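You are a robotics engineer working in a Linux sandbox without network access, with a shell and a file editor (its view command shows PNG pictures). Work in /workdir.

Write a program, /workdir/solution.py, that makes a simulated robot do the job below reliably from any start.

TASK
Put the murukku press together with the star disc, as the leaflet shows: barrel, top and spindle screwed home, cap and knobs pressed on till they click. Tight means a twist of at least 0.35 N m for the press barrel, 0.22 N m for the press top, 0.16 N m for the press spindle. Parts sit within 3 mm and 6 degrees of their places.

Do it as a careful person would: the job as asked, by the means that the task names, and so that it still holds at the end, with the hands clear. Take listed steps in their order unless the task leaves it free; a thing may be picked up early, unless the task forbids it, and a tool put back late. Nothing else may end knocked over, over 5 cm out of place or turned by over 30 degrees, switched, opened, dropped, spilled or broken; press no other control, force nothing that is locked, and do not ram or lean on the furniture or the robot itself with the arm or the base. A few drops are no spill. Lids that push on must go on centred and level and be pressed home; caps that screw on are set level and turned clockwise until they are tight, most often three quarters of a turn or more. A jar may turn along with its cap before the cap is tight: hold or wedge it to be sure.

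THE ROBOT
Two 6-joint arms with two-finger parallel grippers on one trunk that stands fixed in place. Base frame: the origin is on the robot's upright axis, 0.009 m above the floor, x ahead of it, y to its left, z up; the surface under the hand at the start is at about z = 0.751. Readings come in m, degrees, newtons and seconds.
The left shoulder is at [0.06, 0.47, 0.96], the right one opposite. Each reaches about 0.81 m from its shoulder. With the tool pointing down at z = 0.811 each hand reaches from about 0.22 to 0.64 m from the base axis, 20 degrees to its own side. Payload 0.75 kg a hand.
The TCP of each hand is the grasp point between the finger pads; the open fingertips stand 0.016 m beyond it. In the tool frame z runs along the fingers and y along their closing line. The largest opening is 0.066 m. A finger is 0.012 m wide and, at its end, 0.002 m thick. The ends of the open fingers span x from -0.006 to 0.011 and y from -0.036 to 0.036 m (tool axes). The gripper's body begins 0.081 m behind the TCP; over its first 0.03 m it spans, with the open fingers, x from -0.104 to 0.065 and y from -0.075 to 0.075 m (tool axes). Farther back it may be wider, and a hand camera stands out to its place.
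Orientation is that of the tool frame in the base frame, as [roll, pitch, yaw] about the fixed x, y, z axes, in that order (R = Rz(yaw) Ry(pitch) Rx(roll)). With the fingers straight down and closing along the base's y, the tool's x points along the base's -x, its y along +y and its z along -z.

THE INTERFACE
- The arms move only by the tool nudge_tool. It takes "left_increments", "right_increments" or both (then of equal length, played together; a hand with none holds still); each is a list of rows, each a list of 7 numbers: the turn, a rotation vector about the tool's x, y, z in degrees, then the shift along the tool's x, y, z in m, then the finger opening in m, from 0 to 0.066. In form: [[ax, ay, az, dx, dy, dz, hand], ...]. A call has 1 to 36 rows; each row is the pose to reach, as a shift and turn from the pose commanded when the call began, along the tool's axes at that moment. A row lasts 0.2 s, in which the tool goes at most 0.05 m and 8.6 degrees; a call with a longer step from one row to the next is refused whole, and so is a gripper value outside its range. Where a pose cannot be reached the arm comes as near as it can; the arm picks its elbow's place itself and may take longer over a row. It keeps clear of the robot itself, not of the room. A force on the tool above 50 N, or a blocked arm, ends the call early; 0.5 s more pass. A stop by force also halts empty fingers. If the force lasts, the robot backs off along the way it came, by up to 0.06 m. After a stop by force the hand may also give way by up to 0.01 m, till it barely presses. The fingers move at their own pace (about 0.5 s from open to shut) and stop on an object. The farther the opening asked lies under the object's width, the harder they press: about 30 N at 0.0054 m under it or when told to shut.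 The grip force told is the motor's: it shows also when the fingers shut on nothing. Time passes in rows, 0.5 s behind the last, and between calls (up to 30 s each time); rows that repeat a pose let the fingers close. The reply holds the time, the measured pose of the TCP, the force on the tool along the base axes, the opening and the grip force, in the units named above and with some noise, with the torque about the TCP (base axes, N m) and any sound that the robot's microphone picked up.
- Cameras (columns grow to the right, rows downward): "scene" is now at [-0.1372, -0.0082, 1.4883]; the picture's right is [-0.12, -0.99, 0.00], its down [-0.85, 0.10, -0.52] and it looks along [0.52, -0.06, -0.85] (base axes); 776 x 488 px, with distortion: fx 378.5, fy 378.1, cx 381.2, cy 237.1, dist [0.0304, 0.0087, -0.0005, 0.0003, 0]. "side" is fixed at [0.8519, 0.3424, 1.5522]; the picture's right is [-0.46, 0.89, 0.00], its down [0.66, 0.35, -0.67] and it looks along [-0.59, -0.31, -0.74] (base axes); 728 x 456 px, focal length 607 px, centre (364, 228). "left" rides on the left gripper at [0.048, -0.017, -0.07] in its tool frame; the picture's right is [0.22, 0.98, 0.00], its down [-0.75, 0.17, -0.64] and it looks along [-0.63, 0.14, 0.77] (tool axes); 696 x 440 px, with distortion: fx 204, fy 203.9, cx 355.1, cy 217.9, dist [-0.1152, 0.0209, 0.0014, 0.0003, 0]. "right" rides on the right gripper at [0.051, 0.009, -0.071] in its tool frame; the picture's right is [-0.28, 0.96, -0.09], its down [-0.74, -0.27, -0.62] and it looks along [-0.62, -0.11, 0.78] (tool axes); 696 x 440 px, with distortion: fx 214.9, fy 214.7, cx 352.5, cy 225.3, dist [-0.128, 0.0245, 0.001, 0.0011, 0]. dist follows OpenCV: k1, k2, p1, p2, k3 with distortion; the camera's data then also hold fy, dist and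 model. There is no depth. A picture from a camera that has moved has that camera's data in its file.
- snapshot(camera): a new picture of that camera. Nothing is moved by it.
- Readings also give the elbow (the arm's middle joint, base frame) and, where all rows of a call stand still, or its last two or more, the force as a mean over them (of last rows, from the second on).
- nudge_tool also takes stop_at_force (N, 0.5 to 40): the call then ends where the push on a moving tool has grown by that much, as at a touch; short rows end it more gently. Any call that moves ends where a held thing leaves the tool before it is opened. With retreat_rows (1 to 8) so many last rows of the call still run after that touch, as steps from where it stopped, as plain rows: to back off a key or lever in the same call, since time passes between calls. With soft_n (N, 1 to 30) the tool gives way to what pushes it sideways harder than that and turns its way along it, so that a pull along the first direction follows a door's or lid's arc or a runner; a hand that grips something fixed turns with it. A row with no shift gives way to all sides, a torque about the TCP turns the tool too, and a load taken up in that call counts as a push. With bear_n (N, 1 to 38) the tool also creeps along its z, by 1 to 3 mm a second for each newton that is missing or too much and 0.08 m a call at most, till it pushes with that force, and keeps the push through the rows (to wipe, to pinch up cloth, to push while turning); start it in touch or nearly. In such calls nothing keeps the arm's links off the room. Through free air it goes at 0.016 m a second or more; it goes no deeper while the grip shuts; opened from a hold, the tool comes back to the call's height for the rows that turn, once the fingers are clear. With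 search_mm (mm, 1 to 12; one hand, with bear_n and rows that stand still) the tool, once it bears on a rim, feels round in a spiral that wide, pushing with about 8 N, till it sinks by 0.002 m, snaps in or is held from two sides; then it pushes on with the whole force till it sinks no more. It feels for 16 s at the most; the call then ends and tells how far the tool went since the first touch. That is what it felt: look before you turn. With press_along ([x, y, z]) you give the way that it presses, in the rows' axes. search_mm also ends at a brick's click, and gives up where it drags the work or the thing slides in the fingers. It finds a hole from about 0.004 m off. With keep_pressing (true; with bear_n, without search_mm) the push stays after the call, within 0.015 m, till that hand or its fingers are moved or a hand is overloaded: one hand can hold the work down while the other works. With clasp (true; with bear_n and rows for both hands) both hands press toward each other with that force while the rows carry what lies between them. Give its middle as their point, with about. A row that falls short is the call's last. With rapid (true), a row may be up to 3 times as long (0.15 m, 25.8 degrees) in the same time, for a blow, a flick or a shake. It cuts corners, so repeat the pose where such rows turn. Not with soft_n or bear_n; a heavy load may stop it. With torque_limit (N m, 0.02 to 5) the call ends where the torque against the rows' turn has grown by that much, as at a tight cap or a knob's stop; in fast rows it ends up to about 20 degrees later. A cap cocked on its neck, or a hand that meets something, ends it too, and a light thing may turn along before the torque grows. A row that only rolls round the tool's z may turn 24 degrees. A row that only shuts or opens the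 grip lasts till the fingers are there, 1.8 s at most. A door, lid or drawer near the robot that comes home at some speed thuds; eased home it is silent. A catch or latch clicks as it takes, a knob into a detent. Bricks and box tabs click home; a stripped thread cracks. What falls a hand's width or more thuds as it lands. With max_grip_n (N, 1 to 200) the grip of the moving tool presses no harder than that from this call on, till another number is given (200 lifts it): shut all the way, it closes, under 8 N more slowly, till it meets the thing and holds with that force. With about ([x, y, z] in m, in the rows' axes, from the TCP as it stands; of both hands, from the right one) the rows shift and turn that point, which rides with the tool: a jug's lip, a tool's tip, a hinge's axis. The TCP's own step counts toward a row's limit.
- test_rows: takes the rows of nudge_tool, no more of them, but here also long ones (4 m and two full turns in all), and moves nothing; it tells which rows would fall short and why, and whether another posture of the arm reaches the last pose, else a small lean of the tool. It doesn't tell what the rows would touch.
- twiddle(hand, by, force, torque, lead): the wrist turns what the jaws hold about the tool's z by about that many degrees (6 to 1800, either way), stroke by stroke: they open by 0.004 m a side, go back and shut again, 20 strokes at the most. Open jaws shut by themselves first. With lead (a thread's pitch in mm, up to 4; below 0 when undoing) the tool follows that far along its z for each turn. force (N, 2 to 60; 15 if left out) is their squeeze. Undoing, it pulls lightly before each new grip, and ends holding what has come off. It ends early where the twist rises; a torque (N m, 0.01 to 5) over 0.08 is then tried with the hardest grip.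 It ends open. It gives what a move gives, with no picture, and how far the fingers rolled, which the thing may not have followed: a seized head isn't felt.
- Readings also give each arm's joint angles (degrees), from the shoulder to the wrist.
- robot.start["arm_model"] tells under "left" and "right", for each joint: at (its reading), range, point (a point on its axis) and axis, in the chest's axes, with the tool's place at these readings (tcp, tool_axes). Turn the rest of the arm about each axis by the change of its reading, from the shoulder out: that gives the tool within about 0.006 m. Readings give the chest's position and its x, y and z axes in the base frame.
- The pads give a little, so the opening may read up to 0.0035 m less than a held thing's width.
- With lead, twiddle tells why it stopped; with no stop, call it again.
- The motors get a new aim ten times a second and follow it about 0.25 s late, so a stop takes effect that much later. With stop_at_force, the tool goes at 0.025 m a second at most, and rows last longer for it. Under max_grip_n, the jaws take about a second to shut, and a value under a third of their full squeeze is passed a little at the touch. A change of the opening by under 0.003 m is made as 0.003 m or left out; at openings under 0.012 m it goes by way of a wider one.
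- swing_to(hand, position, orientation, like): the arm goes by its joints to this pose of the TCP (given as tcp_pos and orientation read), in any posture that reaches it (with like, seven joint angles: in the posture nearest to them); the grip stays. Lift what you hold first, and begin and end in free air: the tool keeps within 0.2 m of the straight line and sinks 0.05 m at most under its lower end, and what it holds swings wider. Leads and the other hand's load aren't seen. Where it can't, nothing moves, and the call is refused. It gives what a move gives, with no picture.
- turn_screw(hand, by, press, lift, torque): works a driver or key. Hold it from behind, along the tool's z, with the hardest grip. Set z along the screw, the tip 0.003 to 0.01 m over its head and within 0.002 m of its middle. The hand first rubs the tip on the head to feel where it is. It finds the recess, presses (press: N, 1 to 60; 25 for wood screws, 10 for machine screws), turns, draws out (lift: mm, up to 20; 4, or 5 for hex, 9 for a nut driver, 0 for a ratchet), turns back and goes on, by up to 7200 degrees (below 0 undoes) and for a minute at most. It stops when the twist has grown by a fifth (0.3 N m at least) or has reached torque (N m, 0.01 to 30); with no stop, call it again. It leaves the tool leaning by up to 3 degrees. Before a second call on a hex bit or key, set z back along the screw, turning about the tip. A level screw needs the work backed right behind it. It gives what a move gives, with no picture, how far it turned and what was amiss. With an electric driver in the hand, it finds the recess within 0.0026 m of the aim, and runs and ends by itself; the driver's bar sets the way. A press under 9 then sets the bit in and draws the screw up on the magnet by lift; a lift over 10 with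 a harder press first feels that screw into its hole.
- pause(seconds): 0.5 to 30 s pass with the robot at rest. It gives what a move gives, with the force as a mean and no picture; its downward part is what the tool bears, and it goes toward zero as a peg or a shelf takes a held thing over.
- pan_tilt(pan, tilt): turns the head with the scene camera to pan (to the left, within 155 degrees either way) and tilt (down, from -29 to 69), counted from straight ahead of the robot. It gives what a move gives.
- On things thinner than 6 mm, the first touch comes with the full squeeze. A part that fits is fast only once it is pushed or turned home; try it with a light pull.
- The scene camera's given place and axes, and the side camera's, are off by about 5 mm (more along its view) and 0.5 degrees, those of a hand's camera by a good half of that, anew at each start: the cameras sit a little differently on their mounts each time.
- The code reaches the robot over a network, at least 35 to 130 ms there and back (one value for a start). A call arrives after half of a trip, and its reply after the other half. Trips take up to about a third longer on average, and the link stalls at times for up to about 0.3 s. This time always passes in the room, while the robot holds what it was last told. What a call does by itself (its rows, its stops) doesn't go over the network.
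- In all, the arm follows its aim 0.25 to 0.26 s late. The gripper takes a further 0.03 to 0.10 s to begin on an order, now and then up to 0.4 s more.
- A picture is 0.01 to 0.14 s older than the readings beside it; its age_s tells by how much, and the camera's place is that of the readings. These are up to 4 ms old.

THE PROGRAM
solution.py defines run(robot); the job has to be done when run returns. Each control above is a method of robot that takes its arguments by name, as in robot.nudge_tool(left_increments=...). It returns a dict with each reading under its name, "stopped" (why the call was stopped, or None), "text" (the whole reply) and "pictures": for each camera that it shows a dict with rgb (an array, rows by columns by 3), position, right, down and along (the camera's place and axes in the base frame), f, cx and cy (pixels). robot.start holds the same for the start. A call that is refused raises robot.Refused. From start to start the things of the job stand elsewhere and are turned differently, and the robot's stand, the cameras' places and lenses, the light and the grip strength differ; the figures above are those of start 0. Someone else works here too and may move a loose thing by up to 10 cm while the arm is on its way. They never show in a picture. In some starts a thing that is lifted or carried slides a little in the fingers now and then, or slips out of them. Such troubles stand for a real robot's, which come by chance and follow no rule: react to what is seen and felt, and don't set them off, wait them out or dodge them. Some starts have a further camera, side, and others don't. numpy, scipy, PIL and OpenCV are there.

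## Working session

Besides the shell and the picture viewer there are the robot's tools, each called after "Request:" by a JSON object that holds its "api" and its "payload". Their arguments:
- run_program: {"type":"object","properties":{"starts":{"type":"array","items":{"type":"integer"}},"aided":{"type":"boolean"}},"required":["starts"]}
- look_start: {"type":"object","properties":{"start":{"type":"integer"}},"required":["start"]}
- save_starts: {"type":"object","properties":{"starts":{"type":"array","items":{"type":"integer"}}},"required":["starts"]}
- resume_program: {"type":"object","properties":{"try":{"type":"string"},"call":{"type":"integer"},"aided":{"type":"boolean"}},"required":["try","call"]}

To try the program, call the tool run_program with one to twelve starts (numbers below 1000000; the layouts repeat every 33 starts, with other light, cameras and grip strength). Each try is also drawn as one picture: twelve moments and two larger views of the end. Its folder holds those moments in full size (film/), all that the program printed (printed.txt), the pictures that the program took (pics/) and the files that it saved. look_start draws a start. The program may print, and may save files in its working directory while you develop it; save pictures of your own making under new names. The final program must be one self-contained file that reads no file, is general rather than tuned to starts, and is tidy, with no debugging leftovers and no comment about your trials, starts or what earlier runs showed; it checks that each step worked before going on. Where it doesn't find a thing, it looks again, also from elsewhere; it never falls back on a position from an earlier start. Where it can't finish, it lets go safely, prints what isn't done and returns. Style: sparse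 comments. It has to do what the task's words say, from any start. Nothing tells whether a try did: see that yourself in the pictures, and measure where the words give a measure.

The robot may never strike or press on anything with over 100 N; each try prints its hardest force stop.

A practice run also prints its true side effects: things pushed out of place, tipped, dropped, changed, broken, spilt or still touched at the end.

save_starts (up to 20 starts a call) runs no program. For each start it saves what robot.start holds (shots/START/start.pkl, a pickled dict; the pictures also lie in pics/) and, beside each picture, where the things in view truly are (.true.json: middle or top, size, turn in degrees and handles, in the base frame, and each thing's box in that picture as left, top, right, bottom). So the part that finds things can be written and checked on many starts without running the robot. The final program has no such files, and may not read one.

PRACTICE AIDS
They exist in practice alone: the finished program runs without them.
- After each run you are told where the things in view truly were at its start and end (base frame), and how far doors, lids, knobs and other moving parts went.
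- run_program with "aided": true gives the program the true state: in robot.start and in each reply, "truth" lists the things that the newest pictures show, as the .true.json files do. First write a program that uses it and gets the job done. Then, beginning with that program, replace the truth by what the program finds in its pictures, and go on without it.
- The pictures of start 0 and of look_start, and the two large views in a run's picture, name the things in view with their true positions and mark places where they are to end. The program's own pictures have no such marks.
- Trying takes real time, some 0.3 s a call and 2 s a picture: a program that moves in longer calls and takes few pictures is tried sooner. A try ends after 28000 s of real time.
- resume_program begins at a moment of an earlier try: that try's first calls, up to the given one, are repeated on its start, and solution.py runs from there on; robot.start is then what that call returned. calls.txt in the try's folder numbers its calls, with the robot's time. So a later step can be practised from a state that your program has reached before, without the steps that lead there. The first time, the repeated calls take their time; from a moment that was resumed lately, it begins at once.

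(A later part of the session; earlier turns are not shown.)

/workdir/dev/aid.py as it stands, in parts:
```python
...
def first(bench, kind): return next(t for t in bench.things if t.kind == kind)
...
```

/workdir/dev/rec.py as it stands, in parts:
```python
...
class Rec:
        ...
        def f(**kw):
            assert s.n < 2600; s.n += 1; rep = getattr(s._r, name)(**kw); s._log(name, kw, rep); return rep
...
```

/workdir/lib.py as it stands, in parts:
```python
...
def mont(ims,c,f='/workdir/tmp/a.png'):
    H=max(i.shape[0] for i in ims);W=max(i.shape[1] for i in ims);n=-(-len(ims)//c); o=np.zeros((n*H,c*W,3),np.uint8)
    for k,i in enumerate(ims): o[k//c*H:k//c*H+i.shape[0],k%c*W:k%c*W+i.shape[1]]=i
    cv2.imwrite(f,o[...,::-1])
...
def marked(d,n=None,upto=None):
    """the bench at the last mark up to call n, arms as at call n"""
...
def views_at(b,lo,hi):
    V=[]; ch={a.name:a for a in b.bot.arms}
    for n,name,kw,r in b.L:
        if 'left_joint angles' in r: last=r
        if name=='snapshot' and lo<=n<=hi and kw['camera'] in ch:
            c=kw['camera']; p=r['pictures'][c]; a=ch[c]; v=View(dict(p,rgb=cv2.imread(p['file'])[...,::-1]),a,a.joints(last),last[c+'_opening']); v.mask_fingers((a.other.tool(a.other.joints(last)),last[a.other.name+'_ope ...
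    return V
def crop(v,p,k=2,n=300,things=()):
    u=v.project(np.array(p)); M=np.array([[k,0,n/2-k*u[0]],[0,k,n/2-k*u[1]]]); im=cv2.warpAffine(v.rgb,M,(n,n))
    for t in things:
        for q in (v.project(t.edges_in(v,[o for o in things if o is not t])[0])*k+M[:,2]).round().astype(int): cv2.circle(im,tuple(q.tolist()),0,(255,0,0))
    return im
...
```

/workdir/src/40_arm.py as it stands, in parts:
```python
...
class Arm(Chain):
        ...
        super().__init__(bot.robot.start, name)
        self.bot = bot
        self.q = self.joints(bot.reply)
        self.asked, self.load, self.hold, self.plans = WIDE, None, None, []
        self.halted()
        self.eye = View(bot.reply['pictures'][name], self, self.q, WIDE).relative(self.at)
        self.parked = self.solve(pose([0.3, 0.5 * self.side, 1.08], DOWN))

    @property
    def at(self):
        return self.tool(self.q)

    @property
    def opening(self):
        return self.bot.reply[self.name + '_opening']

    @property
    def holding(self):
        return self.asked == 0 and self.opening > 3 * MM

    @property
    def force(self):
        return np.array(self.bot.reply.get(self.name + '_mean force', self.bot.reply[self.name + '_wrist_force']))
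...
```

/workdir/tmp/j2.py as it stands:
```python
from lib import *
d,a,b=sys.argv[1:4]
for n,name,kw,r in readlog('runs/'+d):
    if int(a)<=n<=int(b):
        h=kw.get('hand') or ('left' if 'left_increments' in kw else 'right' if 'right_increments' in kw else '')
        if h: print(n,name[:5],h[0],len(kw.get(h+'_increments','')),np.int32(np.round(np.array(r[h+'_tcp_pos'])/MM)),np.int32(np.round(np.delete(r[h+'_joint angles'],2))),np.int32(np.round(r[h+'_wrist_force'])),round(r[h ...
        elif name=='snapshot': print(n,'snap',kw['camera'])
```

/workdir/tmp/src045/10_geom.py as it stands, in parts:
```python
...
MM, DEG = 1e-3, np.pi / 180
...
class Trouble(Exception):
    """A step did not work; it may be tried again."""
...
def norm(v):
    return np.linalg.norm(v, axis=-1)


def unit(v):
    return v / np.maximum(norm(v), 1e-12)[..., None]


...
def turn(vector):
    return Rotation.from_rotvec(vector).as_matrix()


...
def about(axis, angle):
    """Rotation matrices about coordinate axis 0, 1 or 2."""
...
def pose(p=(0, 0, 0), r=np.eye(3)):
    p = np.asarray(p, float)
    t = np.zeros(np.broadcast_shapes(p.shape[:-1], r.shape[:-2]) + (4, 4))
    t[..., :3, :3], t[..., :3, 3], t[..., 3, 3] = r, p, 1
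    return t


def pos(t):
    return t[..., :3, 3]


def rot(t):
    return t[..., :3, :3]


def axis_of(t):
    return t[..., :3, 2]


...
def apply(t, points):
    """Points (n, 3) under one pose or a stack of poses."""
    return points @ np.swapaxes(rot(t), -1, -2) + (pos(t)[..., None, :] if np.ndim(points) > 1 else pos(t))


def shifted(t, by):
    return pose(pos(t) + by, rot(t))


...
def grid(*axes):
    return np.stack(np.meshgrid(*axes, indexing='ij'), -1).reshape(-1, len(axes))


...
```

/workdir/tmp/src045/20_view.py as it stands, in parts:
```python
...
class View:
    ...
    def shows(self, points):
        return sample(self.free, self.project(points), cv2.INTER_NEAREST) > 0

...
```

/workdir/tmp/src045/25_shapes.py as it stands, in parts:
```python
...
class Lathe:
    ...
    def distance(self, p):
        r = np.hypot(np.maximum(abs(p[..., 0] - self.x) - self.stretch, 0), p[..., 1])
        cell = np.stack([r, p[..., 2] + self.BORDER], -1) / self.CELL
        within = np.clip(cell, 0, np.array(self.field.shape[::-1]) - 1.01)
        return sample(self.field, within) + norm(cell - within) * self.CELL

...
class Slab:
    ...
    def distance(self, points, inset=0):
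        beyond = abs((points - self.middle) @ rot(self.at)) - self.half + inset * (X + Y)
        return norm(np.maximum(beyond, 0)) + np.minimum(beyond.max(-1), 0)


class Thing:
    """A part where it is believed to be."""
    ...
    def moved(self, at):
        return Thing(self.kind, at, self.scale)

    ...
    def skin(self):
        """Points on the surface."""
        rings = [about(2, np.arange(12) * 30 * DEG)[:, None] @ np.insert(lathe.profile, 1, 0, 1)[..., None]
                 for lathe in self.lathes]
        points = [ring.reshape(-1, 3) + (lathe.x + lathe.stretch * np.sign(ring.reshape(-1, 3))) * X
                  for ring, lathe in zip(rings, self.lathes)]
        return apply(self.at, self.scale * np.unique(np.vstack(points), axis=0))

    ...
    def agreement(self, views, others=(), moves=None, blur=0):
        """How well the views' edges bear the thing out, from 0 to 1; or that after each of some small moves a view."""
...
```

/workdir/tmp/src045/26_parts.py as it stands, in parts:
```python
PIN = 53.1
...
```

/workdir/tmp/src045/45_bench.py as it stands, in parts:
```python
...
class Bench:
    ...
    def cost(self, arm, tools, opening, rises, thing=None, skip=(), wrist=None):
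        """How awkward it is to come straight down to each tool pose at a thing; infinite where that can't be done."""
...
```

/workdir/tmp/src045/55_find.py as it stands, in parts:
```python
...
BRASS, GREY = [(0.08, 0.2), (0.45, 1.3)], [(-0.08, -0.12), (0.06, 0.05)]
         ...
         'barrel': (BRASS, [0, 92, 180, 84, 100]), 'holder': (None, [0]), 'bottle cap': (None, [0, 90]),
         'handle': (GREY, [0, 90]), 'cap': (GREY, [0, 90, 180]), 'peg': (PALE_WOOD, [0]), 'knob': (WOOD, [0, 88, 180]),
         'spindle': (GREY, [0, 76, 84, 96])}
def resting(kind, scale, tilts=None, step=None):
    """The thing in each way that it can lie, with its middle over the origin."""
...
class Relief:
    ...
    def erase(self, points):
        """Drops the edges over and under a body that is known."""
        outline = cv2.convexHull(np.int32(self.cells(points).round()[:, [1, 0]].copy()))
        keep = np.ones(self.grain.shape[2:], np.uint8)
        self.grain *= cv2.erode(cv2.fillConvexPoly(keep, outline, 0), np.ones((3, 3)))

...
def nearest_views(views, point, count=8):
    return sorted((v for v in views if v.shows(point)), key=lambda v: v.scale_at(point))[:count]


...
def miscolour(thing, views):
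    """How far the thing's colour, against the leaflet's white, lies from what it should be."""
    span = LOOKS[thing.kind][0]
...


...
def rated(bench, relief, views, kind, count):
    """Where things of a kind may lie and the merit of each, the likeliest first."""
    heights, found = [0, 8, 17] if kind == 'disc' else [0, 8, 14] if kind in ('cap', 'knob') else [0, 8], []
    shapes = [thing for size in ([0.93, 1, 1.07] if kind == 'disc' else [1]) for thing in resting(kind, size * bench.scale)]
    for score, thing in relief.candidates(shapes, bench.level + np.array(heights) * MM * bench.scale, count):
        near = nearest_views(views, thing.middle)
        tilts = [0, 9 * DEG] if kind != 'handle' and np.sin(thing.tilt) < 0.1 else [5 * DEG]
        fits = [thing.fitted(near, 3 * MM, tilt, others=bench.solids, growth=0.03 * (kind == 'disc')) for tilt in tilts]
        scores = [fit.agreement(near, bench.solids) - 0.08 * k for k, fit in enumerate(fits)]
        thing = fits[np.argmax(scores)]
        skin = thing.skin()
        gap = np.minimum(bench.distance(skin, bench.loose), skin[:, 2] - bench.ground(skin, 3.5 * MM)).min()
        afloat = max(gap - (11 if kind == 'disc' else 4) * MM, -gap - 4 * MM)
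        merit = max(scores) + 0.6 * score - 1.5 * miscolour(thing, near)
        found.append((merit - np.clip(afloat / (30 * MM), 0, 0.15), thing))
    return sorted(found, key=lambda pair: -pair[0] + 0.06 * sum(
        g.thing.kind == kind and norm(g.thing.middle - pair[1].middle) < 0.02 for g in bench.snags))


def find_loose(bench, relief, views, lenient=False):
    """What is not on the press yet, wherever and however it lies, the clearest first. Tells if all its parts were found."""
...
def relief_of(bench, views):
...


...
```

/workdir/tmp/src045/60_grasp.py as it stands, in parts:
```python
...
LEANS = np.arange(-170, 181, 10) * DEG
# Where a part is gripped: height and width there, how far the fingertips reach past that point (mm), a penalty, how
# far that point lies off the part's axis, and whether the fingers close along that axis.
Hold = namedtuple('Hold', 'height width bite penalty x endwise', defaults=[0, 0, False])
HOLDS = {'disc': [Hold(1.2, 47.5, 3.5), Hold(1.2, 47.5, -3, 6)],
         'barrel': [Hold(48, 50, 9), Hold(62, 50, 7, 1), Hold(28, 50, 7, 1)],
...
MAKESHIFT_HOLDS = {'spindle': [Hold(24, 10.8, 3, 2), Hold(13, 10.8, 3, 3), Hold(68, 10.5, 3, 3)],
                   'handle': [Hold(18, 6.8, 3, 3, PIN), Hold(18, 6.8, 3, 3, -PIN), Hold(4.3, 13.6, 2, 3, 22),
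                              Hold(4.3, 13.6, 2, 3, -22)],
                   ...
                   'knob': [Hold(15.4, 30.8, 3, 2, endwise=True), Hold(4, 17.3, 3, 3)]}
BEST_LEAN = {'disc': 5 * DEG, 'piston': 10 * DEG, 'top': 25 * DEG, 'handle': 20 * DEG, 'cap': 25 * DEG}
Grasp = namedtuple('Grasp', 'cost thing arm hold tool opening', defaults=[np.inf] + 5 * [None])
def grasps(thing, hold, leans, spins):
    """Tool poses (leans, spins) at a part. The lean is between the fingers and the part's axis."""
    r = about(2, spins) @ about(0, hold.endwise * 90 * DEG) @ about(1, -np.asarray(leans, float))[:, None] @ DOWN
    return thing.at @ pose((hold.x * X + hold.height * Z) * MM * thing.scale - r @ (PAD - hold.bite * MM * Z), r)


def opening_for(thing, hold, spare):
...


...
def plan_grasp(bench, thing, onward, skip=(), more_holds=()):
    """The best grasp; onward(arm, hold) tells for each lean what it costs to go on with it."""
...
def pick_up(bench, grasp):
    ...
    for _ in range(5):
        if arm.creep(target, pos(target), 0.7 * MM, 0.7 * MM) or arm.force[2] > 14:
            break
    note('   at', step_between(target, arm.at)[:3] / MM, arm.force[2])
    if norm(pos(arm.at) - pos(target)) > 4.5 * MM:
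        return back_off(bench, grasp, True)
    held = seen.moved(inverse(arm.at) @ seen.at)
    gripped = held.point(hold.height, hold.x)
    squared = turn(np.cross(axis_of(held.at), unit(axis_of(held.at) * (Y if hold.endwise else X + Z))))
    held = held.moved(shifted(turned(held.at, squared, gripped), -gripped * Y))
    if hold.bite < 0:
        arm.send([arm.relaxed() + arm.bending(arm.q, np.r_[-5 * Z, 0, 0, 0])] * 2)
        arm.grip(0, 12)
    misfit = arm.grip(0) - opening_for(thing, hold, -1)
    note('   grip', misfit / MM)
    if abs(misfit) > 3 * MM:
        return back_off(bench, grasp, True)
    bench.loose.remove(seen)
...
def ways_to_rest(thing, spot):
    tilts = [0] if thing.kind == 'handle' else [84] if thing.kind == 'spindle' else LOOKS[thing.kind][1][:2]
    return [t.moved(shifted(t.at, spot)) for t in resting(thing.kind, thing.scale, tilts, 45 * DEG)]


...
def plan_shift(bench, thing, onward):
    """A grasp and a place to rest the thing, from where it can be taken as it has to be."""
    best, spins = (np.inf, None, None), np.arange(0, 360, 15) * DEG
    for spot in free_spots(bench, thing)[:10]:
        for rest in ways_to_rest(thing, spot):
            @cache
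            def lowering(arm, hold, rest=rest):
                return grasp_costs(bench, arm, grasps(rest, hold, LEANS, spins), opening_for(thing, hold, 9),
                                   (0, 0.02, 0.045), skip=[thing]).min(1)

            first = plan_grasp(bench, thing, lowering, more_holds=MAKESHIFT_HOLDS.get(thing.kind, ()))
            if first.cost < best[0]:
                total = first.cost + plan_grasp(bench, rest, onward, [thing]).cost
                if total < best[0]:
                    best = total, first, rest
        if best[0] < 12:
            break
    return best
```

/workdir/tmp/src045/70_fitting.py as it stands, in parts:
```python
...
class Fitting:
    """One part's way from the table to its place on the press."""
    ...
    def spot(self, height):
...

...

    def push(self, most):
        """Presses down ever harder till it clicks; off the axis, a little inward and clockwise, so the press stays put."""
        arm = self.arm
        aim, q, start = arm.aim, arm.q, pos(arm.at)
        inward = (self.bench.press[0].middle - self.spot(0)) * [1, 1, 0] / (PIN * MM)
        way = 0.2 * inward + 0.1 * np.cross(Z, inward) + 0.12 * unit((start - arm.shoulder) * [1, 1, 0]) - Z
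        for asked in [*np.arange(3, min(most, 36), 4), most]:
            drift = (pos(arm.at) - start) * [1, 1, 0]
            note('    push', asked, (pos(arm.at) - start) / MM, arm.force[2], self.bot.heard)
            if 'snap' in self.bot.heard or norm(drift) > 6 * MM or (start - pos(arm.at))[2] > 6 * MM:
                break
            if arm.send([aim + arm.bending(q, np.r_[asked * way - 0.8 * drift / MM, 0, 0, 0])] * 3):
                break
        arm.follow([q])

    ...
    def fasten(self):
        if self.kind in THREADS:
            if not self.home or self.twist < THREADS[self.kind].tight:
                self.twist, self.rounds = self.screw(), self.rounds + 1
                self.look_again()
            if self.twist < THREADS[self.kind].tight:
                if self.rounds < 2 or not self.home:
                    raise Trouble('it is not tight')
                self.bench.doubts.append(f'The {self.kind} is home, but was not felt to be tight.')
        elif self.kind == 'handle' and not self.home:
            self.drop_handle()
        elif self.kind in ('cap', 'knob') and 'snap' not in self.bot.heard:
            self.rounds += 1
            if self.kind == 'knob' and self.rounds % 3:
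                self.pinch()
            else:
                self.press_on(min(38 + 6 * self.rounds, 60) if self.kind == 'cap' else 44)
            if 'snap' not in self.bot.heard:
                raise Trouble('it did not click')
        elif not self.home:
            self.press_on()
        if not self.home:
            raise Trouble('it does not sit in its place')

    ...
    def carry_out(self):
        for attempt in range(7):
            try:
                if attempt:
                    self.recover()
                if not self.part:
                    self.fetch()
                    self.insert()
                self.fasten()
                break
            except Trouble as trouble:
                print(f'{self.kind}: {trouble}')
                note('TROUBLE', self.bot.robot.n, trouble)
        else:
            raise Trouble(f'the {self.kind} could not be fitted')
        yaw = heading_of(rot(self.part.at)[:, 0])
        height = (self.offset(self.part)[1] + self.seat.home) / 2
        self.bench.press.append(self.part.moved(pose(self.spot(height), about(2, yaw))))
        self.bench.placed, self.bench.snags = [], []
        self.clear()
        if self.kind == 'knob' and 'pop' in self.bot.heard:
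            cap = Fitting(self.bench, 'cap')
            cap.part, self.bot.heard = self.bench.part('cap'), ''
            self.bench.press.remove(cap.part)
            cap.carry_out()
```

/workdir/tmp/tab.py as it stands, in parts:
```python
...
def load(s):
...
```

```bash
cd /workdir; cat > tmp/e52.py <<'EOF'
from tmp.ed import *
sub('70', """        elif self.kind in ('cap', 'knob') and 'snap' not in self.bot.heard:
""", """        elif self.kind in ('cap', 'knob') and not self.clicked:
""")
sub('70', """            if 'snap' not in self.bot.heard:
                raise Trouble('it did not click')
""", """            if 'snap' not in self.bot.heard:
                if self.rounds < 4 or not self.home:
                    raise Trouble('it did not click')
                self.bench.doubts.append(f'The {self.kind} is home, but was not heard to click.')
""")
sub('70', """    def push(self, most):
""", """    @property
    def clicked(self):
        \"\"\"A knob may lever the cap off, with a pop; then both have to click.\"\"\"
        return self.bot.heard.count('snap') > self.bot.heard.count('pop')

    def push(self, most):
""")
sub('70', "if 'snap' in self.bot.heard or norm(drift)", "if self.clicked or norm(drift)")
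sub('70', "if self.kind == 'knob' and 'pop' in self.bot.heard:", "if self.kind == 'knob' and 'pop' in self.bot.heard and not self.clicked:")
EOF
PYTHONPATH=. python tmp/e52.py; ./show 045_start115 'likel\|twist\|down\|watch\|settled' | awk '/ press/{s=$0; sub(/.*[0-9] \[/,"",$0); split(s,a,"["); split(a[2],b,"]"); n=split(b[1],c," "); if(c[1]*c[1]+c[2]*c[2]>9) print s; next} {print}' | sed -n '/==== barrel/,/FOUND/p' | cut -c1-80
```

```text
==== barrel
 grasp 0.539 left (48 50 9) 50 False
 at [ 0.6 -0.3 -0.6] 3.3
 grip -0.948
 load 183 [-0.2 0.5 22. ] 0.265
 load 186 [2.3 1.7 6. ] 0.977
 load 205 [ 1.2 -0.5 -3.1] 1.47
 INSPECT 211 0.2 7.18 0.891 0.44
 strokes right 120 36
 entry 6 [0.] 0.771
 stroke 226 7.18 15 15 [ 0.9 -2.7 0.2] 0.245 51.7 False
 stroke 233 5.98 3 15 [-2.2 -2.5 0.7] -0.234 51.3 stopped in row 5 (right hand):
 press 0.244 0.491 2 [-3.1 -4.1] [0.1]
 stroke 241 5.87 15 15 [-0.4 -0.7 0.7] 0.217 50.3 False
 stroke 250 5.03 15 15 [ 1.3 -0.4 3.1] 0.255 51.3 False
 stroke 257 4.63 15 15 [ 0. -1. -0.3] 0.255 51.7 False
 stroke 263 4 15 15 [-0.6 -1.7 -1.6] 0.261 51.3 False
 stroke 270 3.39 15 15 [ 0.2 -0.9 0.3] 0.208 50 False
 stroke 279 2.62 15 15 [-0.2 -1.1 -0.4] 0.229 51 False
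 stroke 288 1.74 0 15 [-3.5 -1.1 -1.4] -0.212 51.7 stopped in row 3 (right hand)
 press 0.138 0.509 2 [-3.7 -1.9] [0.1]
 stroke 297 2.07 15 15 [-0.8 -0.4 -0.4] 0.278 51.3 False
 stroke 303 1.48 15 15 [ 0.1 -2.7 0.8] 0.131 51.7 False
 stroke 309 0.628 15 15 [-0.8 -1.4 0.1] 0.168 51 False
 stroke 316 0.124 6 6 [ 1.8 -2.1 -0.4] 0.176 50 False
 entry 0 [0.] 0.313
 TIGHT 0.656
 INSPECT 337 0.62 -0.299 0 0.493
MARK barrel 342 clock 552 real 801 cpu 48 mem 334
==== piston
 grasp 1.27 left (65 20 6) 50 False
 at [-0.6 0.6 -0.5] 3.2
 grip -0.379
 load 362 [-0.4 0.3 18.8] 0.172
 load 365 [-0. 0.2 3.9] 0.207
 load 380 [ -1. 5.2 -58.9] 4.04
 INSPECT 386 1.55 1.24 1.67 0.609
MARK piston 392 clock 621 real 901 cpu 55 mem 334
==== top
 grasp 0.913 left (27 26 4) 50 False
 at [-0.5 0.3 -0. ] 3.8
 grip 0.187
 load 412 [-0. -0.6 22.8] 0.207
 load 415 [-0.1 -0.7 8.4] 0.347
 load 436 [-0.1 -0.9 -5.2] 0.0991
 INSPECT 442 0.571 6.53 1.21e-06 0.49
 strokes right 135 36
 entry 6 [0.] 0.309
 stroke 459 6.53 2 17 [-1.4 -0.9 1.9] -0.267 24.8 stopped in row 4 (right hand):
 stroke 468 6.02 17 17 [ 0. -2.5 1.7] 0.243 25.5 False
 stroke 475 5.67 17 17 [ 1.2 -0.6 0.9] 0.223 24.8 False
 stroke 483 4.91 17 17 [-0.7 -0.6 -0.2] -0.0629 24.8 False
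 stroke 490 4.11 17 17 [-1.4 -1.7 -0.2] 0.27 25.2 False
 stroke 497 3.37 17 17 [-0.2 0.6 -1.2] 0.0334 25.8 False
 stroke 503 2.47 17 17 [ 0. 0.8 -0.7] 0.268 26.2 False
 stroke 509 2.02 17 17 [-0.2 1. -0.5] 0.286 26.5 False
 stroke 516 1.23 17 17 [-0.2 -0.6 -0.1] 0.0179 26.2 False
 stroke 523 0.59 8 8 [ 0.7 -2.1 0.6] 0.0594 25.2 False
 stroke 529 0.393 8 8 [-1.1 0.2 -1. ] 0.224 26.5 False
 entry 0 [0.] 0.417
 TIGHT 0.418
 press 0.279 0.515 2 [-3.6 0.9] [1. 0.3]
 INSPECT 554 0.423 0.0108 0 0.477
MARK top 559 clock 900 real 1433 cpu 66 mem 334
==== spindle
 grasp 2.72 right (55 22 4) 80 False
 grasp 3.01 right (55 22 4) 90 False
 at [ 0.1 -0.2 -0.3] 2.1
 grip 0.243
 load 589 [ 0.2 5.4 23.9] 4.65
 load 592 [ 0.7 -3.3 7.3] 0.312
 load 601 [-0.1 -0.4 -2.8] 0.292
 INSPECT 608 0.195 21.5 1.48e-06 0.571
 strokes right 135 42
 entry 5 [0.] 0.124
 stroke 625 21.5 17 17 [-1.3 -0.3 0.4] 0.288 21.8 False
 stroke 634 19.6 17 17 [-0.9 -0.6 1.9] 0.254 21.8 False
 stroke 642 18 17 17 [-0.3 0.4 0.2] 0.249 21.8 False
 stroke 649 16.1 17 17 [-0.3 -0.1 -1.2] 0.117 21.8 False
 stroke 657 14.2 0 17 [-1.8 -0.6 0.3] -0.261 21.8 stopped in row 3 (right hand):
 stroke 668 13.9 17 17 [-0.6 0.1 0.9] 0.291 21.8 False
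 stroke 677 12.4 17 17 [-1. -0.8 2.3] 0.309 21.8 False
 stroke 684 10.8 17 17 [-1.6 1.2 -1.2] 0.358 21.8 False
 stroke 690 8.74 17 17 [-1.1 -0.8 0.4] 0.285 21.8 False
 stroke 697 6.95 17 17 [-0.3 -0.2 -0.2] 0.296 21.8 False
 stroke 706 5.2 17 17 [ 2.1 -3. 2. ] 0.246 21.8 False
 stroke 712 3.4 17 17 [-2.3 -1. -0.5] 0.302 21.8 False
 stroke 720 1.61 8 8 [-0.1 -0.5 0.3] 0.117 21.8 False
 stroke 728 0.521 8 8 [-1.1 0.2 1.2] 0.316 21.8 False
 entry 0 [0.] 0.482
 TIGHT 0.37
 INSPECT 752 0.248 0.457 0 0.537
MARK spindle 758 clock 1259 real 2048 cpu 82 mem 334
==== handle
 grasp 2.32 right (7.5 21.8 3) 30 False
 grasp 3 right (8.5 21.8 2) 40 False
 at [ 0.4 -0. 0.2] 3.5
 grip 0.75
STOPPED 783 stopped in row 9 (right hand): the held thing left the tool; the com
TROUBLE 783 it slipped out of the fingers
bottle cap 0.59
handle 0.536
stars (0.367 0.22)
FOUND True 891
```

```bash
cd /workdir; ./show 045_start115 'twist\|down\|watch\|settled' | sed -n '/FOUND True 891/,$p' | cut -c1-80 | head -40; cat > tmp/b29.py <<'EOF'
from lib import *
b=marked('045_start115',891); V=views_at(b,790,891); find_loose(b,relief_of(b,V),V); t=[t for t in b.loose if t.kind=='handle'][0]
print(t.middle/MM,t.tilt/DEG,axis_of(t.at),rot(t.at)[:,0],b.level,[(x.kind,x.middle/MM) for x in b.loose],[(x.middle/MM,x.half) for x in b.boards],pos(b.card),rot(b.middle)[:,0])
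pickle.dump([(x.kind,x.at,x.scale) for x in b.loose],open('tmp/l115.pkl','wb'))
V2=views_at(b,1135,1235)
mont([crop(v,t.middle,1.5,330,[t]) for v in nearest_views(V,t.middle,3)+nearest_views(V2,t.middle,3)],3)
EOF
./py tmp/b29.py
```

```text
FOUND True 891
TROUBLE 891 no hand can take hold of it
handle 0.399
knob 0.627
stars (0.474 0.277)
FOUND False 998
handle 0.41
stars (0.335 0.35)
FOUND True 1098
 grasp 0.959 right (7.5 21.8 3) 30 False
 likeliest 1 0.251 0.276 0.276 [ 0.1 0.6 -0.1]
 likeliest 1 0.26 0.283 0.283 [-0. 0.2 0.1]
 at [ 0. -0.3 -0.1] 3.3
 grip 3.55
 grasp 2.09 right (7.5 21.8 3) 30 False
 likeliest 1 0.284 0.337 0.337 [-0.3 5.4 0.3]
 grasp 3.44 right (7.5 21.8 3) 20 False
 likeliest 0 0.341 0.341 0.339 [ 0.2 -0.2 0. ]
 likeliest 0 0.316 0.316 0.331 [-0. -0.1 0. ]
 at [ 0. -0.7 -0. ] 2.5
 grip 3.15
handle 0.414
stars (0.401 0.293)
FOUND True 1235
TROUBLE 1235 no hand can take hold of it
TROUBLE 1241 it is not to be seen
TROUBLE 1247 it is not to be seen
TROUBLE 1253 it is not to be seen
TROUBLE 1259 it is not to be seen
 say('====', kind); Fitting(bench, kind).carry_out(); mark(bench, kind) File "so
[585.99 209.31 779.56] 65.31843724085176 [0.89 0.18 0.42] [-0.2   0.98  0.  ] 0.7632422760786208 [('spare disc', array([426.95, 231.11, 783.08])), ('spare disc', array([459.42,  74.66, 782.46])), ('holder', array([ 626.35, -185.73,  786.11])), ('cap', array([419.09, -81.3 , 769.82])), ('peg', array([444.59, 152.24, 777.37])), ('knob', array([ 541.74, -403.55,  774.12])), ('knob', array([ 497.91, -196.77,  783.14])), ('bottle cap', array([ 785.16, -492.39,  778.17])), ('handle', array([585.99, 209.31, 779.56]))] [(array([491.5 , 162.82, 767.24]), array([0.09, 0.12, 0.  ])), (array([ 583.82, -263.81,  767.24]), array([0.09, 0.11, 0.  ]))] [0.6  0.09 0.76] [0.98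 0.2  0.  ]
```

View /workdir/tmp/a.png

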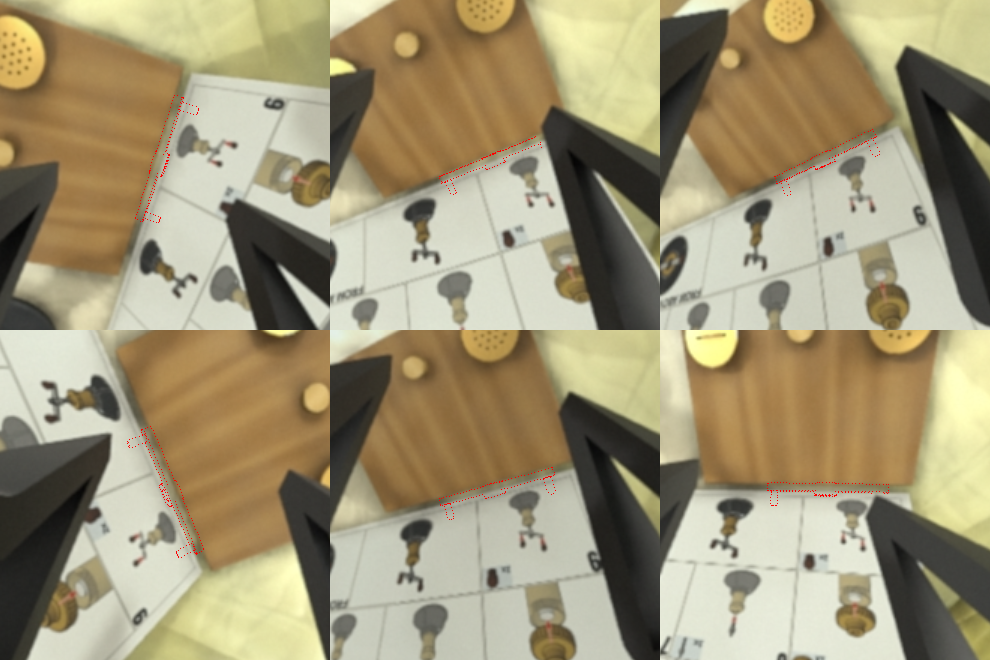

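```bash
cd /workdir; cat > tmp/b30.py <<'EOF'
from lib import *
b=marked('045_start115',891); P=np.array([.639,-.23,.778]); ims=[]
for lo,hi in ((790,891),(900,998),(1000,1098),(1135,1235)):
    V=views_at(b,lo,hi); R=relief_of(b,V); find_loose(b,R,V) if 0 else 0
    b.loose=[Thing(*t) for t in pickle.load(open('tmp/l115.pkl','rb')) if t[0]!='handle']
    R.erase(apply(b.card, grid([-0.21, 0.21], [0, 0.5], [0]))); [R.erase(t.skin()) for t in b.loose]
    F=rated(b,R,V,'handle',10); del R
    for m,t in F[:6]: print('%.2f'%m,(t.middle/MM).round(),round(t.tilt/DEG),'ag %.2f'%t.agreement(nearest_views(V,t.middle),b.solids),'d %.1f'%(b.distance(t.skin(),b.loose).min()/MM),end=' | ')
    print(); t=min(F,key=lambda f:(norm(f[1].middle-P)>.02)-f[0])[1]
    ims+=[crop(v,P,2,330,[t]*k) for k,v in enumerate(nearest_views(V,P,2))]
mont(ims[:6],3)
EOF
./py tmp/b30.py
```

```text
0.54 [586. 209. 780.] 65 ag 0.48 d -5.7 | 0.50 [593. 173. 782.] 69 ag 0.41 d -4.7 | 0.40 [ 639. -231.  788.] 3 ag 0.28 d 3.6 | 0.14 [ 640. -231.  773.] 91 ag 0.21 d -4.0 | -0.12 [433. 264. 775.] 85 ag 0.32 d -2.3 | -0.12 [501. 278. 775.] 84 ag 0.32 d -0.5 | 
0.40 [ 640. -231.  784.] 6 ag 0.27 d -0.7 | 0.33 [ 639. -237.  783.] 90 ag 0.23 d 0.8 | 0.31 [ 695. -289.  773.] 61 ag 0.37 d -6.5 | 0.22 [593. -94. 772.] 94 ag 0.21 d -2.5 | 0.07 [581. -97. 773.] 94 ag 0.14 d -7.1 | -0.06 [501. 277. 770.] 103 ag 0.43 d -4.7 | 
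0.41 [ 639. -231.  788.] 3 ag 0.27 d 3.9 | 0.33 [ 695. -301.  774.] 65 ag 0.37 d -5.2 | 0.16 [ 640. -232.  772.] 88 ag 0.22 d -4.0 | -0.02 [397. 197. 778.] 97 ag 0.33 d 0.6 | -0.03 [421.  85. 776.] 97 ag 0.36 d -3.1 | -0.08 [432. 264. 775.] 85 ag 0.31 d -2.2 | 
0.41 [ 696. -293.  774.] 61 ag 0.43 d -4.9 | 0.39 [ 640. -224.  788.] 3 ag 0.27 d 3.3 | 0.37 [ 698. -306.  774.] 60 ag 0.40 d -5.2 | 0.31 [ 641. -230.  782.] 90 ag 0.20 d -0.7 | -0.06 [ 620. -216.  785.] 84 ag 0.21 d 1.6 | -0.10 [432. 264. 775.] 87 ag 0.32 d -2.3 | 
```

View /workdir/tmp/a.png

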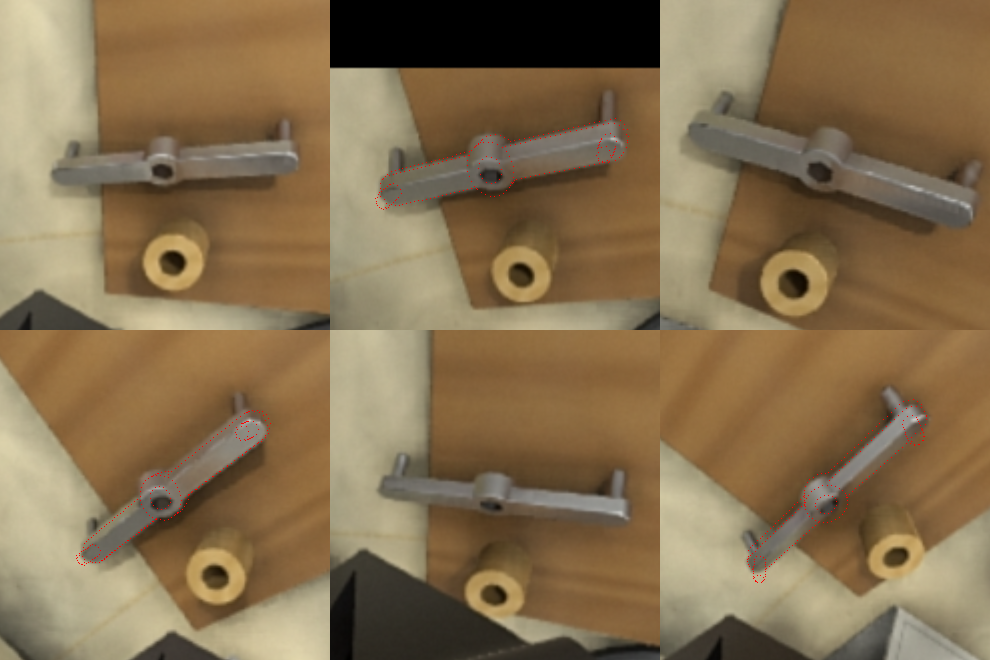

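```bash
cd /workdir; cat > tmp/e53.py <<'EOF'
from tmp.ed import *
sub('55', "'handle': (GREY, [0, 90])", "'handle': (GREY, [0, 90, 125])")
sub('55', """        thing = fits[np.argmax(scores)]
""", """        thing, resting_tilt = fits[np.argmax(scores)], thing.tilt
""")
sub('55', "- 1.5 * miscolour(thing, near)\n", "- 1.5 * miscolour(thing, near) - max(abs(thing.tilt - resting_tilt) - 15 * DEG, 0)\n")
EOF
PYTHONPATH=. python tmp/e53.py; cat >> tmp/b30.py <<'EOF'
b.loose.append(t); f=Fitting(b,'handle'); print(plan_grasp(b,t,f.onward).cost); c,g,r=plan_shift(b,t,f.onward); print(c,g and (g.cost,g.hold,axis_of(g.tool),r.middle,r.tilt/DEG))
pickle.dump([(x.kind,x.at,x.scale) for x in b.loose],open('tmp/l115b.pkl','wb'))
EOF
sed -i 's/F\[:6\]/F[:3]/' tmp/b30.py; ./py tmp/b30.py
```

```text
0.46 [ 644. -236.  778.] 137 ag 0.36 d -0.9 | 0.40 [ 639. -231.  788.] 3 ag 0.28 d 3.6 | 0.39 [593. 173. 782.] 69 ag 0.41 d -4.7 | 
0.48 [ 643. -236.  779.] 139 ag 0.36 d 0.3 | 0.40 [ 640. -231.  784.] 6 ag 0.27 d -0.7 | 0.22 [593. -94. 772.] 94 ag 0.21 d -2.5 | 
0.57 [ 641. -236.  778.] 138 ag 0.45 d -0.6 | 0.41 [ 639. -231.  788.] 3 ag 0.27 d 3.9 | 0.16 [ 695. -301.  774.] 65 ag 0.37 d -5.2 | 
0.54 [ 643. -229.  777.] 135 ag 0.42 d -1.7 | 0.39 [ 640. -224.  788.] 3 ag 0.27 d 3.3 | 0.17 [ 696. -293.  774.] 61 ag 0.43 d -4.9 | 
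inf
inf None
```

```bash
cd /workdir; sed -i "s/\[0, 90, 125\]/[0, 90, 133]/" src/55_find.py; cat > tmp/b31.py <<'EOF'
from lib import *
b=marked('045_start115',891); b.loose=[Thing(*t) for t in pickle.load(open('tmp/l115b.pkl','rb'))]; t0=b.loose.pop(); a=b.bot.arms[1]
T=[t0]+[x.moved(shifted(x.at,[.5,-.32,b.level])) for tl in (90,125) for x in resting('handle',b.scale,[tl],90*DEG)]
for t in T:
  o=[]
  for hold in [Hold(18,6.8,3,3,PIN),Hold(18,6.8,3,3,-PIN),Hold(16,6.8,2,3,PIN),Hold(16,6.8,2,3,-PIN),Hold(6,12,2,3,0,True),Hold(4.3,7.4,2,3,22,True),Hold(4.3,13.6,2,3,22),Hold(4,21.8,2,3)]:
    tools=grasps(t,hold,LEANS,np.arange(0,360,15 if abs(hold.x)==PIN or hold.endwise else 180)*DEG).reshape(-1,4,4); tools=tools[(axis_of(tools)[...,2]<.2)]
    c=b.cost(a,tools,opening_for(t,hold,5),(0,.012,.028),thing=t); ok=np.isfinite(c); r=abs(tools[:,2,1])
    o.append('%2d/%.2f'%((ok&(r<.55)).sum(),r[ok].min(initial=9)))
  print(round(t.tilt/DEG),*o)
EOF
./py tmp/b31.py
```

```text
135  0/9.00  0/9.00  0/9.00  0/9.00  0/9.00  0/9.00  0/9.00  0/9.00
90  0/9.00 64/0.00  1/0.00 47/0.00 48/0.00 36/0.00  0/9.00  0/9.00
90  0/9.00 18/0.26  1/0.00 15/0.00 36/0.00 36/0.00  0/9.00  0/9.00
90 62/0.00  0/9.00 47/0.00  1/0.00 48/0.00 192/0.00  0/9.00  0/9.00
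90 32/0.00 10/0.00 27/0.00 10/0.00 36/0.00 36/0.00  0/9.00  0/9.00
125  0/9.00  0/9.00  0/9.00  6/0.00  0/9.00  0/9.00  0/9.00  0/9.00
125  0/9.00  0/9.00  0/9.00  0/9.00  0/9.00  0/9.00  0/0.82  0/9.00
125  0/9.00  0/9.00  5/0.00  0/9.00  0/9.00  0/0.57  0/0.82  0/9.00
125  0/9.00  0/9.00  0/9.00  0/9.00  0/9.00  0/9.00  0/9.00  0/9.00
```

```bash
cd /workdir; cat > tmp/e54.py <<'EOF'
from tmp.ed import *
sub('60', """far that point lies off the part's axis, and whether the fingers close along that axis.
Hold = namedtuple('Hold', 'height width bite penalty x endwise', defaults=[0, 0, False])
""", """far that point lies off the part's axis, and how far the closing line is rolled toward that axis.
Hold = namedtuple('Hold', 'height width bite penalty x roll', defaults=[0, 0, 0])
""")
import re
s=open('src/60_grasp.py').read(); a=s.index("                   'handle': [Hold(18"); b=s.index("BEST_LEAN")
s=s[:a]+"""                   'handle': [hold for end in (1, -1) for hold in (
                       Hold(18, 6.8, 3, 3, end * PIN), Hold(4.3, 13.6, 2, 3, end * 22),
                       Hold(4.3, 9.5, 4, 4, end * 28, end * 70 * DEG))],
                   'cap': [Hold(5.9, 11.8, 2, 3, roll=90 * DEG)],
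                   'knob': [Hold(15.4, 30.8, 3, 2, roll=90 * DEG), Hold(4, 17.3, 3, 3)]}
"""+s[b:]; open('src/60_grasp.py','w').write(s)
sub('60', "about(0, hold.endwise * 90 * DEG)", "about(0, hold.roll)")
sub('60', """    squared = turn(np.cross(axis_of(held.at), unit(axis_of(held.at) * (Y if hold.endwise else X + Z))))
""", """    axis = axis_of(held.at)
    squared = turn(np.cross(axis, np.cos(hold.roll) * unit(axis * (X + Z)) + abs(np.sin(hold.roll)) * unit(axis * Y)))
""")
sub('60', "    tilts = [0] if thing.kind == 'handle' else [84] if", "    tilts = [84] if")
sub('60', '''"""A grasp and a place to rest the thing, from where it can be taken as it has to be."""''', '''"""A grasp and a place to rest the thing, from where it can be taken as it has to be, or else shifted once more."""''')
sub('60', "total = first.cost + plan_grasp(bench, rest, onward, [thing]).cost", "total = first.cost + min(plan_grasp(bench, rest, onward, [thing]).cost, 60)")
EOF
PYTHONPATH=. python tmp/e54.py; cat > tmp/b31.py <<'EOF'
from lib import *
b=marked('045_start115',891); b.loose=[Thing(*t) for t in pickle.load(open('tmp/l115b.pkl','rb'))]; t=b.loose[-1]; f=Fitting(b,'handle')
for i in range(2):
    t0=time.time(); c,g,r=plan_shift(b,t,f.onward); print(c,g and (g.cost,g.hold,axis_of(g.tool),r.middle,r.tilt/DEG),time.time()-t0); b.loose[-1]=t=r
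EOF
./py tmp/b31.py; cat dev/drop.py
```

```text
66.59487261822669 (np.float64(6.594872618226686), Hold(height=4.3, width=9.5, bite=4, penalty=4, x=-28, roll=-1.2217304763960306), array([ 0.38,  0.44, -0.81]), array([ 0.57, -0.3 ,  0.78]), np.float64(90.0)) 37.04496145248413
63.502366427288344 (np.float64(3.502366427288347), Hold(height=18, width=6.8, bite=3, penalty=3, x=53.1, roll=0), array([ 0.12,  0.12, -0.98]), array([ 0.57, -0.3 ,  0.78]), np.float64(90.0)) 34.95943856239319
_offer, _rng = Fitting.offer, np.random.default_rng()
def _drop_offer(self):
    if not hasattr(self, 'dropped'):
        self.dropped = _rng.random() < (0.6 if self.kind == 'disc' else 0.3)
        if self.dropped:
            bench, arm = self.bench, self.arm; share = max(_rng.uniform(-0.3, 0.4), 0)
            if share:
                tool = place_for(bench, arm, pose(self.spot(self.seat.rest)), self.rises, self.arc)
                via = bench.route(arm, arm.solve(shifted(tool, self.rises[-1] * Z), arm.solve(tool)[4]), arm.load)[0]
                arm.swing(arm.q + share * (via - arm.q))
            say('DROP', self.bot.robot.n, share); arm.grip(arm.opening + 0.008); arm.grip(0)
            raise Trouble('dropped for practice')
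    return _offer(self)
Fitting.offer = _drop_offer
```

```bash
cd /workdir; PYTHONPATH=. python - <<'EOF'
from tmp.ed import *
sub('60', "[thing]).cost, 60)", "[thing]).cost, 60 + 10 * axis_of(rest.at)[0])")
EOF
./py tmp/b31.py
```

```text
58.08241338324764 (np.float64(8.082413383247639), Hold(height=4.3, width=9.5, bite=4, penalty=4, x=-28, roll=-1.2217304763960306), array([ 0.38,  0.44, -0.81]), array([ 0.57, -0.3 ,  0.78]), np.float64(90.0)) 39.634971618652344
4.388477546426635 (np.float64(3.5094831244801252), Hold(height=18, width=6.8, bite=3, penalty=3, x=-53.1, roll=0), array([ 0.5 ,  0.  , -0.87]), array([ 0.57, -0.3 ,  0.78]), np.float64(0.0)) 13.200552225112915
```

```bash
cd /workdir; ./show 045_start72 'twist\|down\|settled' | sed -n '/==== disc/,/MARK disc/p' | cut -c1-90;  ./show 045_start71 'twist\|down\|settled' | sed -n '/==== disc/,/FOUND/p' | cut -c1-90; ./py tmp/j2.py 045_start72 132 145
```

```text
==== disc
 grasp 1.1 left (1.2 47.5 3.5) 10 False
 likeliest 0 0.826 0.826 0.826 [ 0.1 0.1 -0.1]
 likeliest 0 0.835 0.835 0.83 [ 0.1 -0.1 0.1]
 at [ 0. 0. -0.9] -4.8
 grip -0.128
 watch right 0.155 22 120 15 0.000212 1
TROUBLE 144 the press is not where it was
stars (0.371 0.441 12.3)
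FOUND True 262
 grasp 6.55 left (1.2 47.5 -3) 10 False
 likeliest 0 0.518 0.518 0.521 [0.9 0.2 0.1]
 likeliest 0 0.478 0.478 0.477 [ 0.2 0.2 -0. ]
 at [0.9 0.7 8. ] 19.8
 grasp 6.55 left (1.2 47.5 -3) 10 False
 likeliest 0 0.558 0.558 0.56 [-0.1 -0.6 -0. ]
 likeliest 0 0.531 0.531 0.534 [ 0.2 -0.2 0.2]
 at [-0.1 0.1 6.3] 23.7
 grasp 5.28 left (1.2 47.5 3.5) 0 False
 likeliest 0 0.489 0.489 0.487 [ 0.5 -0.4 0.3]
 likeliest 0 0.468 0.468 0.473 [ 0.1 -0.1 0.3]
 at [-0.4 0. -0.2] 3.3
 grip 0.667
 watch right 0.23 22 -60 35 0.006 1
 press 0.62 0.62 1 [-0.3 -0.2] [0. 0.9]
 likeliest 1 0.473 0.639 0.439 [ 0.8 0.1 -2. ]
 load 309 [ 0.5 -1.2 31.9] 11.4
TROUBLE 312 it is held so that it cannot be put in place
 press 0.607 0.607 1 [-0.1 0.1] [0.]
 likeliest 0 0.628 0.628 0.464 [ 0.7 0.1 -0.1]
 load 314 [ 0.4 -1.9 32.1] 11.4
 grasp 1.15 left (1.2 47.5 3.5) 10 False
 likeliest 0 0.487 0.487 0.488 [ 0.6 0.5 -0.1]
 likeliest 0 0.479 0.479 0.479 [ 0.1 -0.2 -0. ]
 at [ 0.1 0.2 -0.2] 3.9
 grip -0.333
 watch right 0.155 22 90 15 0.144 1
 press 0.56 0.56 1 [0.3 0. ] [0.2 0.5]
 likeliest 1 0.342 0.654 0.548 [ 1.1 -0.1 3.1]
 load 346 [-0.5 1.1 26. ] 11.8
 watch right 0.155 22 90 15 0.0497 1
 press 0.621 0.621 1 [0.1 0.3] [0.3 0.5]
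 likeliest 0 0.634 0.634 0.245 [-0.6 0.5 0.2]
 load 356 [ 1. -0.2 30.9] 0.0424
 press 0.57 0.57 1 [ 0.2 -0.3] [0.4 0.7]
 likeliest 0 0.636 0.636 0.642 [ 0.2 -0.4 0.1]
 load 359 [0. 0.1 9.9] 0.25
 press 0.617 0.617 1 [-0.1 0.3] [0.6 0.4]
 likeliest 0 0.762 0.762 0.568 [ 1.8 -0.1 -0.4]
 INSPECT 369 1.77 -0.402 0 0.762
MARK disc 374 clock 612 real 897 cpu 75 mem 335
==== disc
 grasp 2.74 right (1.2 47.5 3.5) 30 False
 likeliest 0 0.635 0.635 0.632 [ 0.7 0.2 -0.1]
 likeliest 0 0.662 0.662 0.666 [-0.8 -0.8 0.3]
 at [-0.2 0.8 -0.8] 2.1
 grip -0.793
TROUBLE 134 it is held so that it cannot be put in place
 grasp 1.22 right (1.2 47.5 3.5) 10 False
 likeliest 0 0.4 0.4 0.399 [ 0.8 5.6 -0.4]
 grasp 1.24 right (1.2 47.5 3.5) 10 False
 likeliest 0 0.375 0.375 0.385 [-1.4 -3.2 -0.4]
 likeliest 0 0.397 0.397 0.407 [ 0.2 1. -0.7]
 at [-0.2 -0.4 -0.3] 3.2
 grip -43.5
 grasp 1.37 right (1.2 47.5 3.5) 10 False
 likeliest 0 0.446 0.446 0.446 [ 2.9 -4.4 -0.5]
barrel 0.538
handle 0.549
spindle 0.597
stars (0.203 0.182 6.25)
FOUND True 281
132 nudge l 2 [375 253 783] [ 40  28 108 -13  51 131] [ 3 -3 -5] 62  
133 nudge l 2 [376 253 784] [ 40  28 108 -13  50 131] [ 6 -4  0] 47  
134 nudge l 9 [375 254 830] [ 40  22 107 -12  57 129] [-1  0 -7] 47  
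135 nudge l 23 [427  34 931] [51 40 55 -2 76 -3] [-10  13  -3] 47  
136 nudge l 5 [425  33 871] [51 42 62 -2 66 -3] [ 3 -1  4] 47  
137 swing l 0 [425  34 871] [51 42 63 -2 66 -3] [  9 -11  -1] 47  
138 nudge r 2 [ 300 -501 1080] [ -7 -22 108   0  94  -7] [ 8 -2  2] 66  
139 nudge r 7 [ 162 -484 1111] [ -8 -47 117   0 110  -7] [ 5 -3  5] 66  
140 nudge r 27 [379 -31 846] [ 51  37 119 -10 -54 130] [1 1 4] 66  
141 swing r 0 [378 -30 847] [ 51  37 119 -10 -54 130] [ 0 -2 -7] 66  
143 snap left
144 snap right
145 snap left
```

```bash
cd /workdir; PYTHONPATH=. python - <<'EOF'
from tmp.ed import *
sub('70', "pose(self.spot(self.seat.rest)), self.rises, self.arc)", "pose(self.spot(self.seat.rest)), self.rises + 2.5 * MM, self.arc)")
EOF
cat > tmp/b32.py <<'EOF'
from lib import *
b=marked('045_start72',144); V=views_at(b,105,144); s=b.press[0]; V=[v for v in V if v.shows(s.middle)][-6:]; print([v.n for v in V])
mont([crop(v,s.middle,.9,300,[s]) for v in V],3)
EOF
./py tmp/b32.py
```

```text
[107, 115, 119, 143, 144]
```

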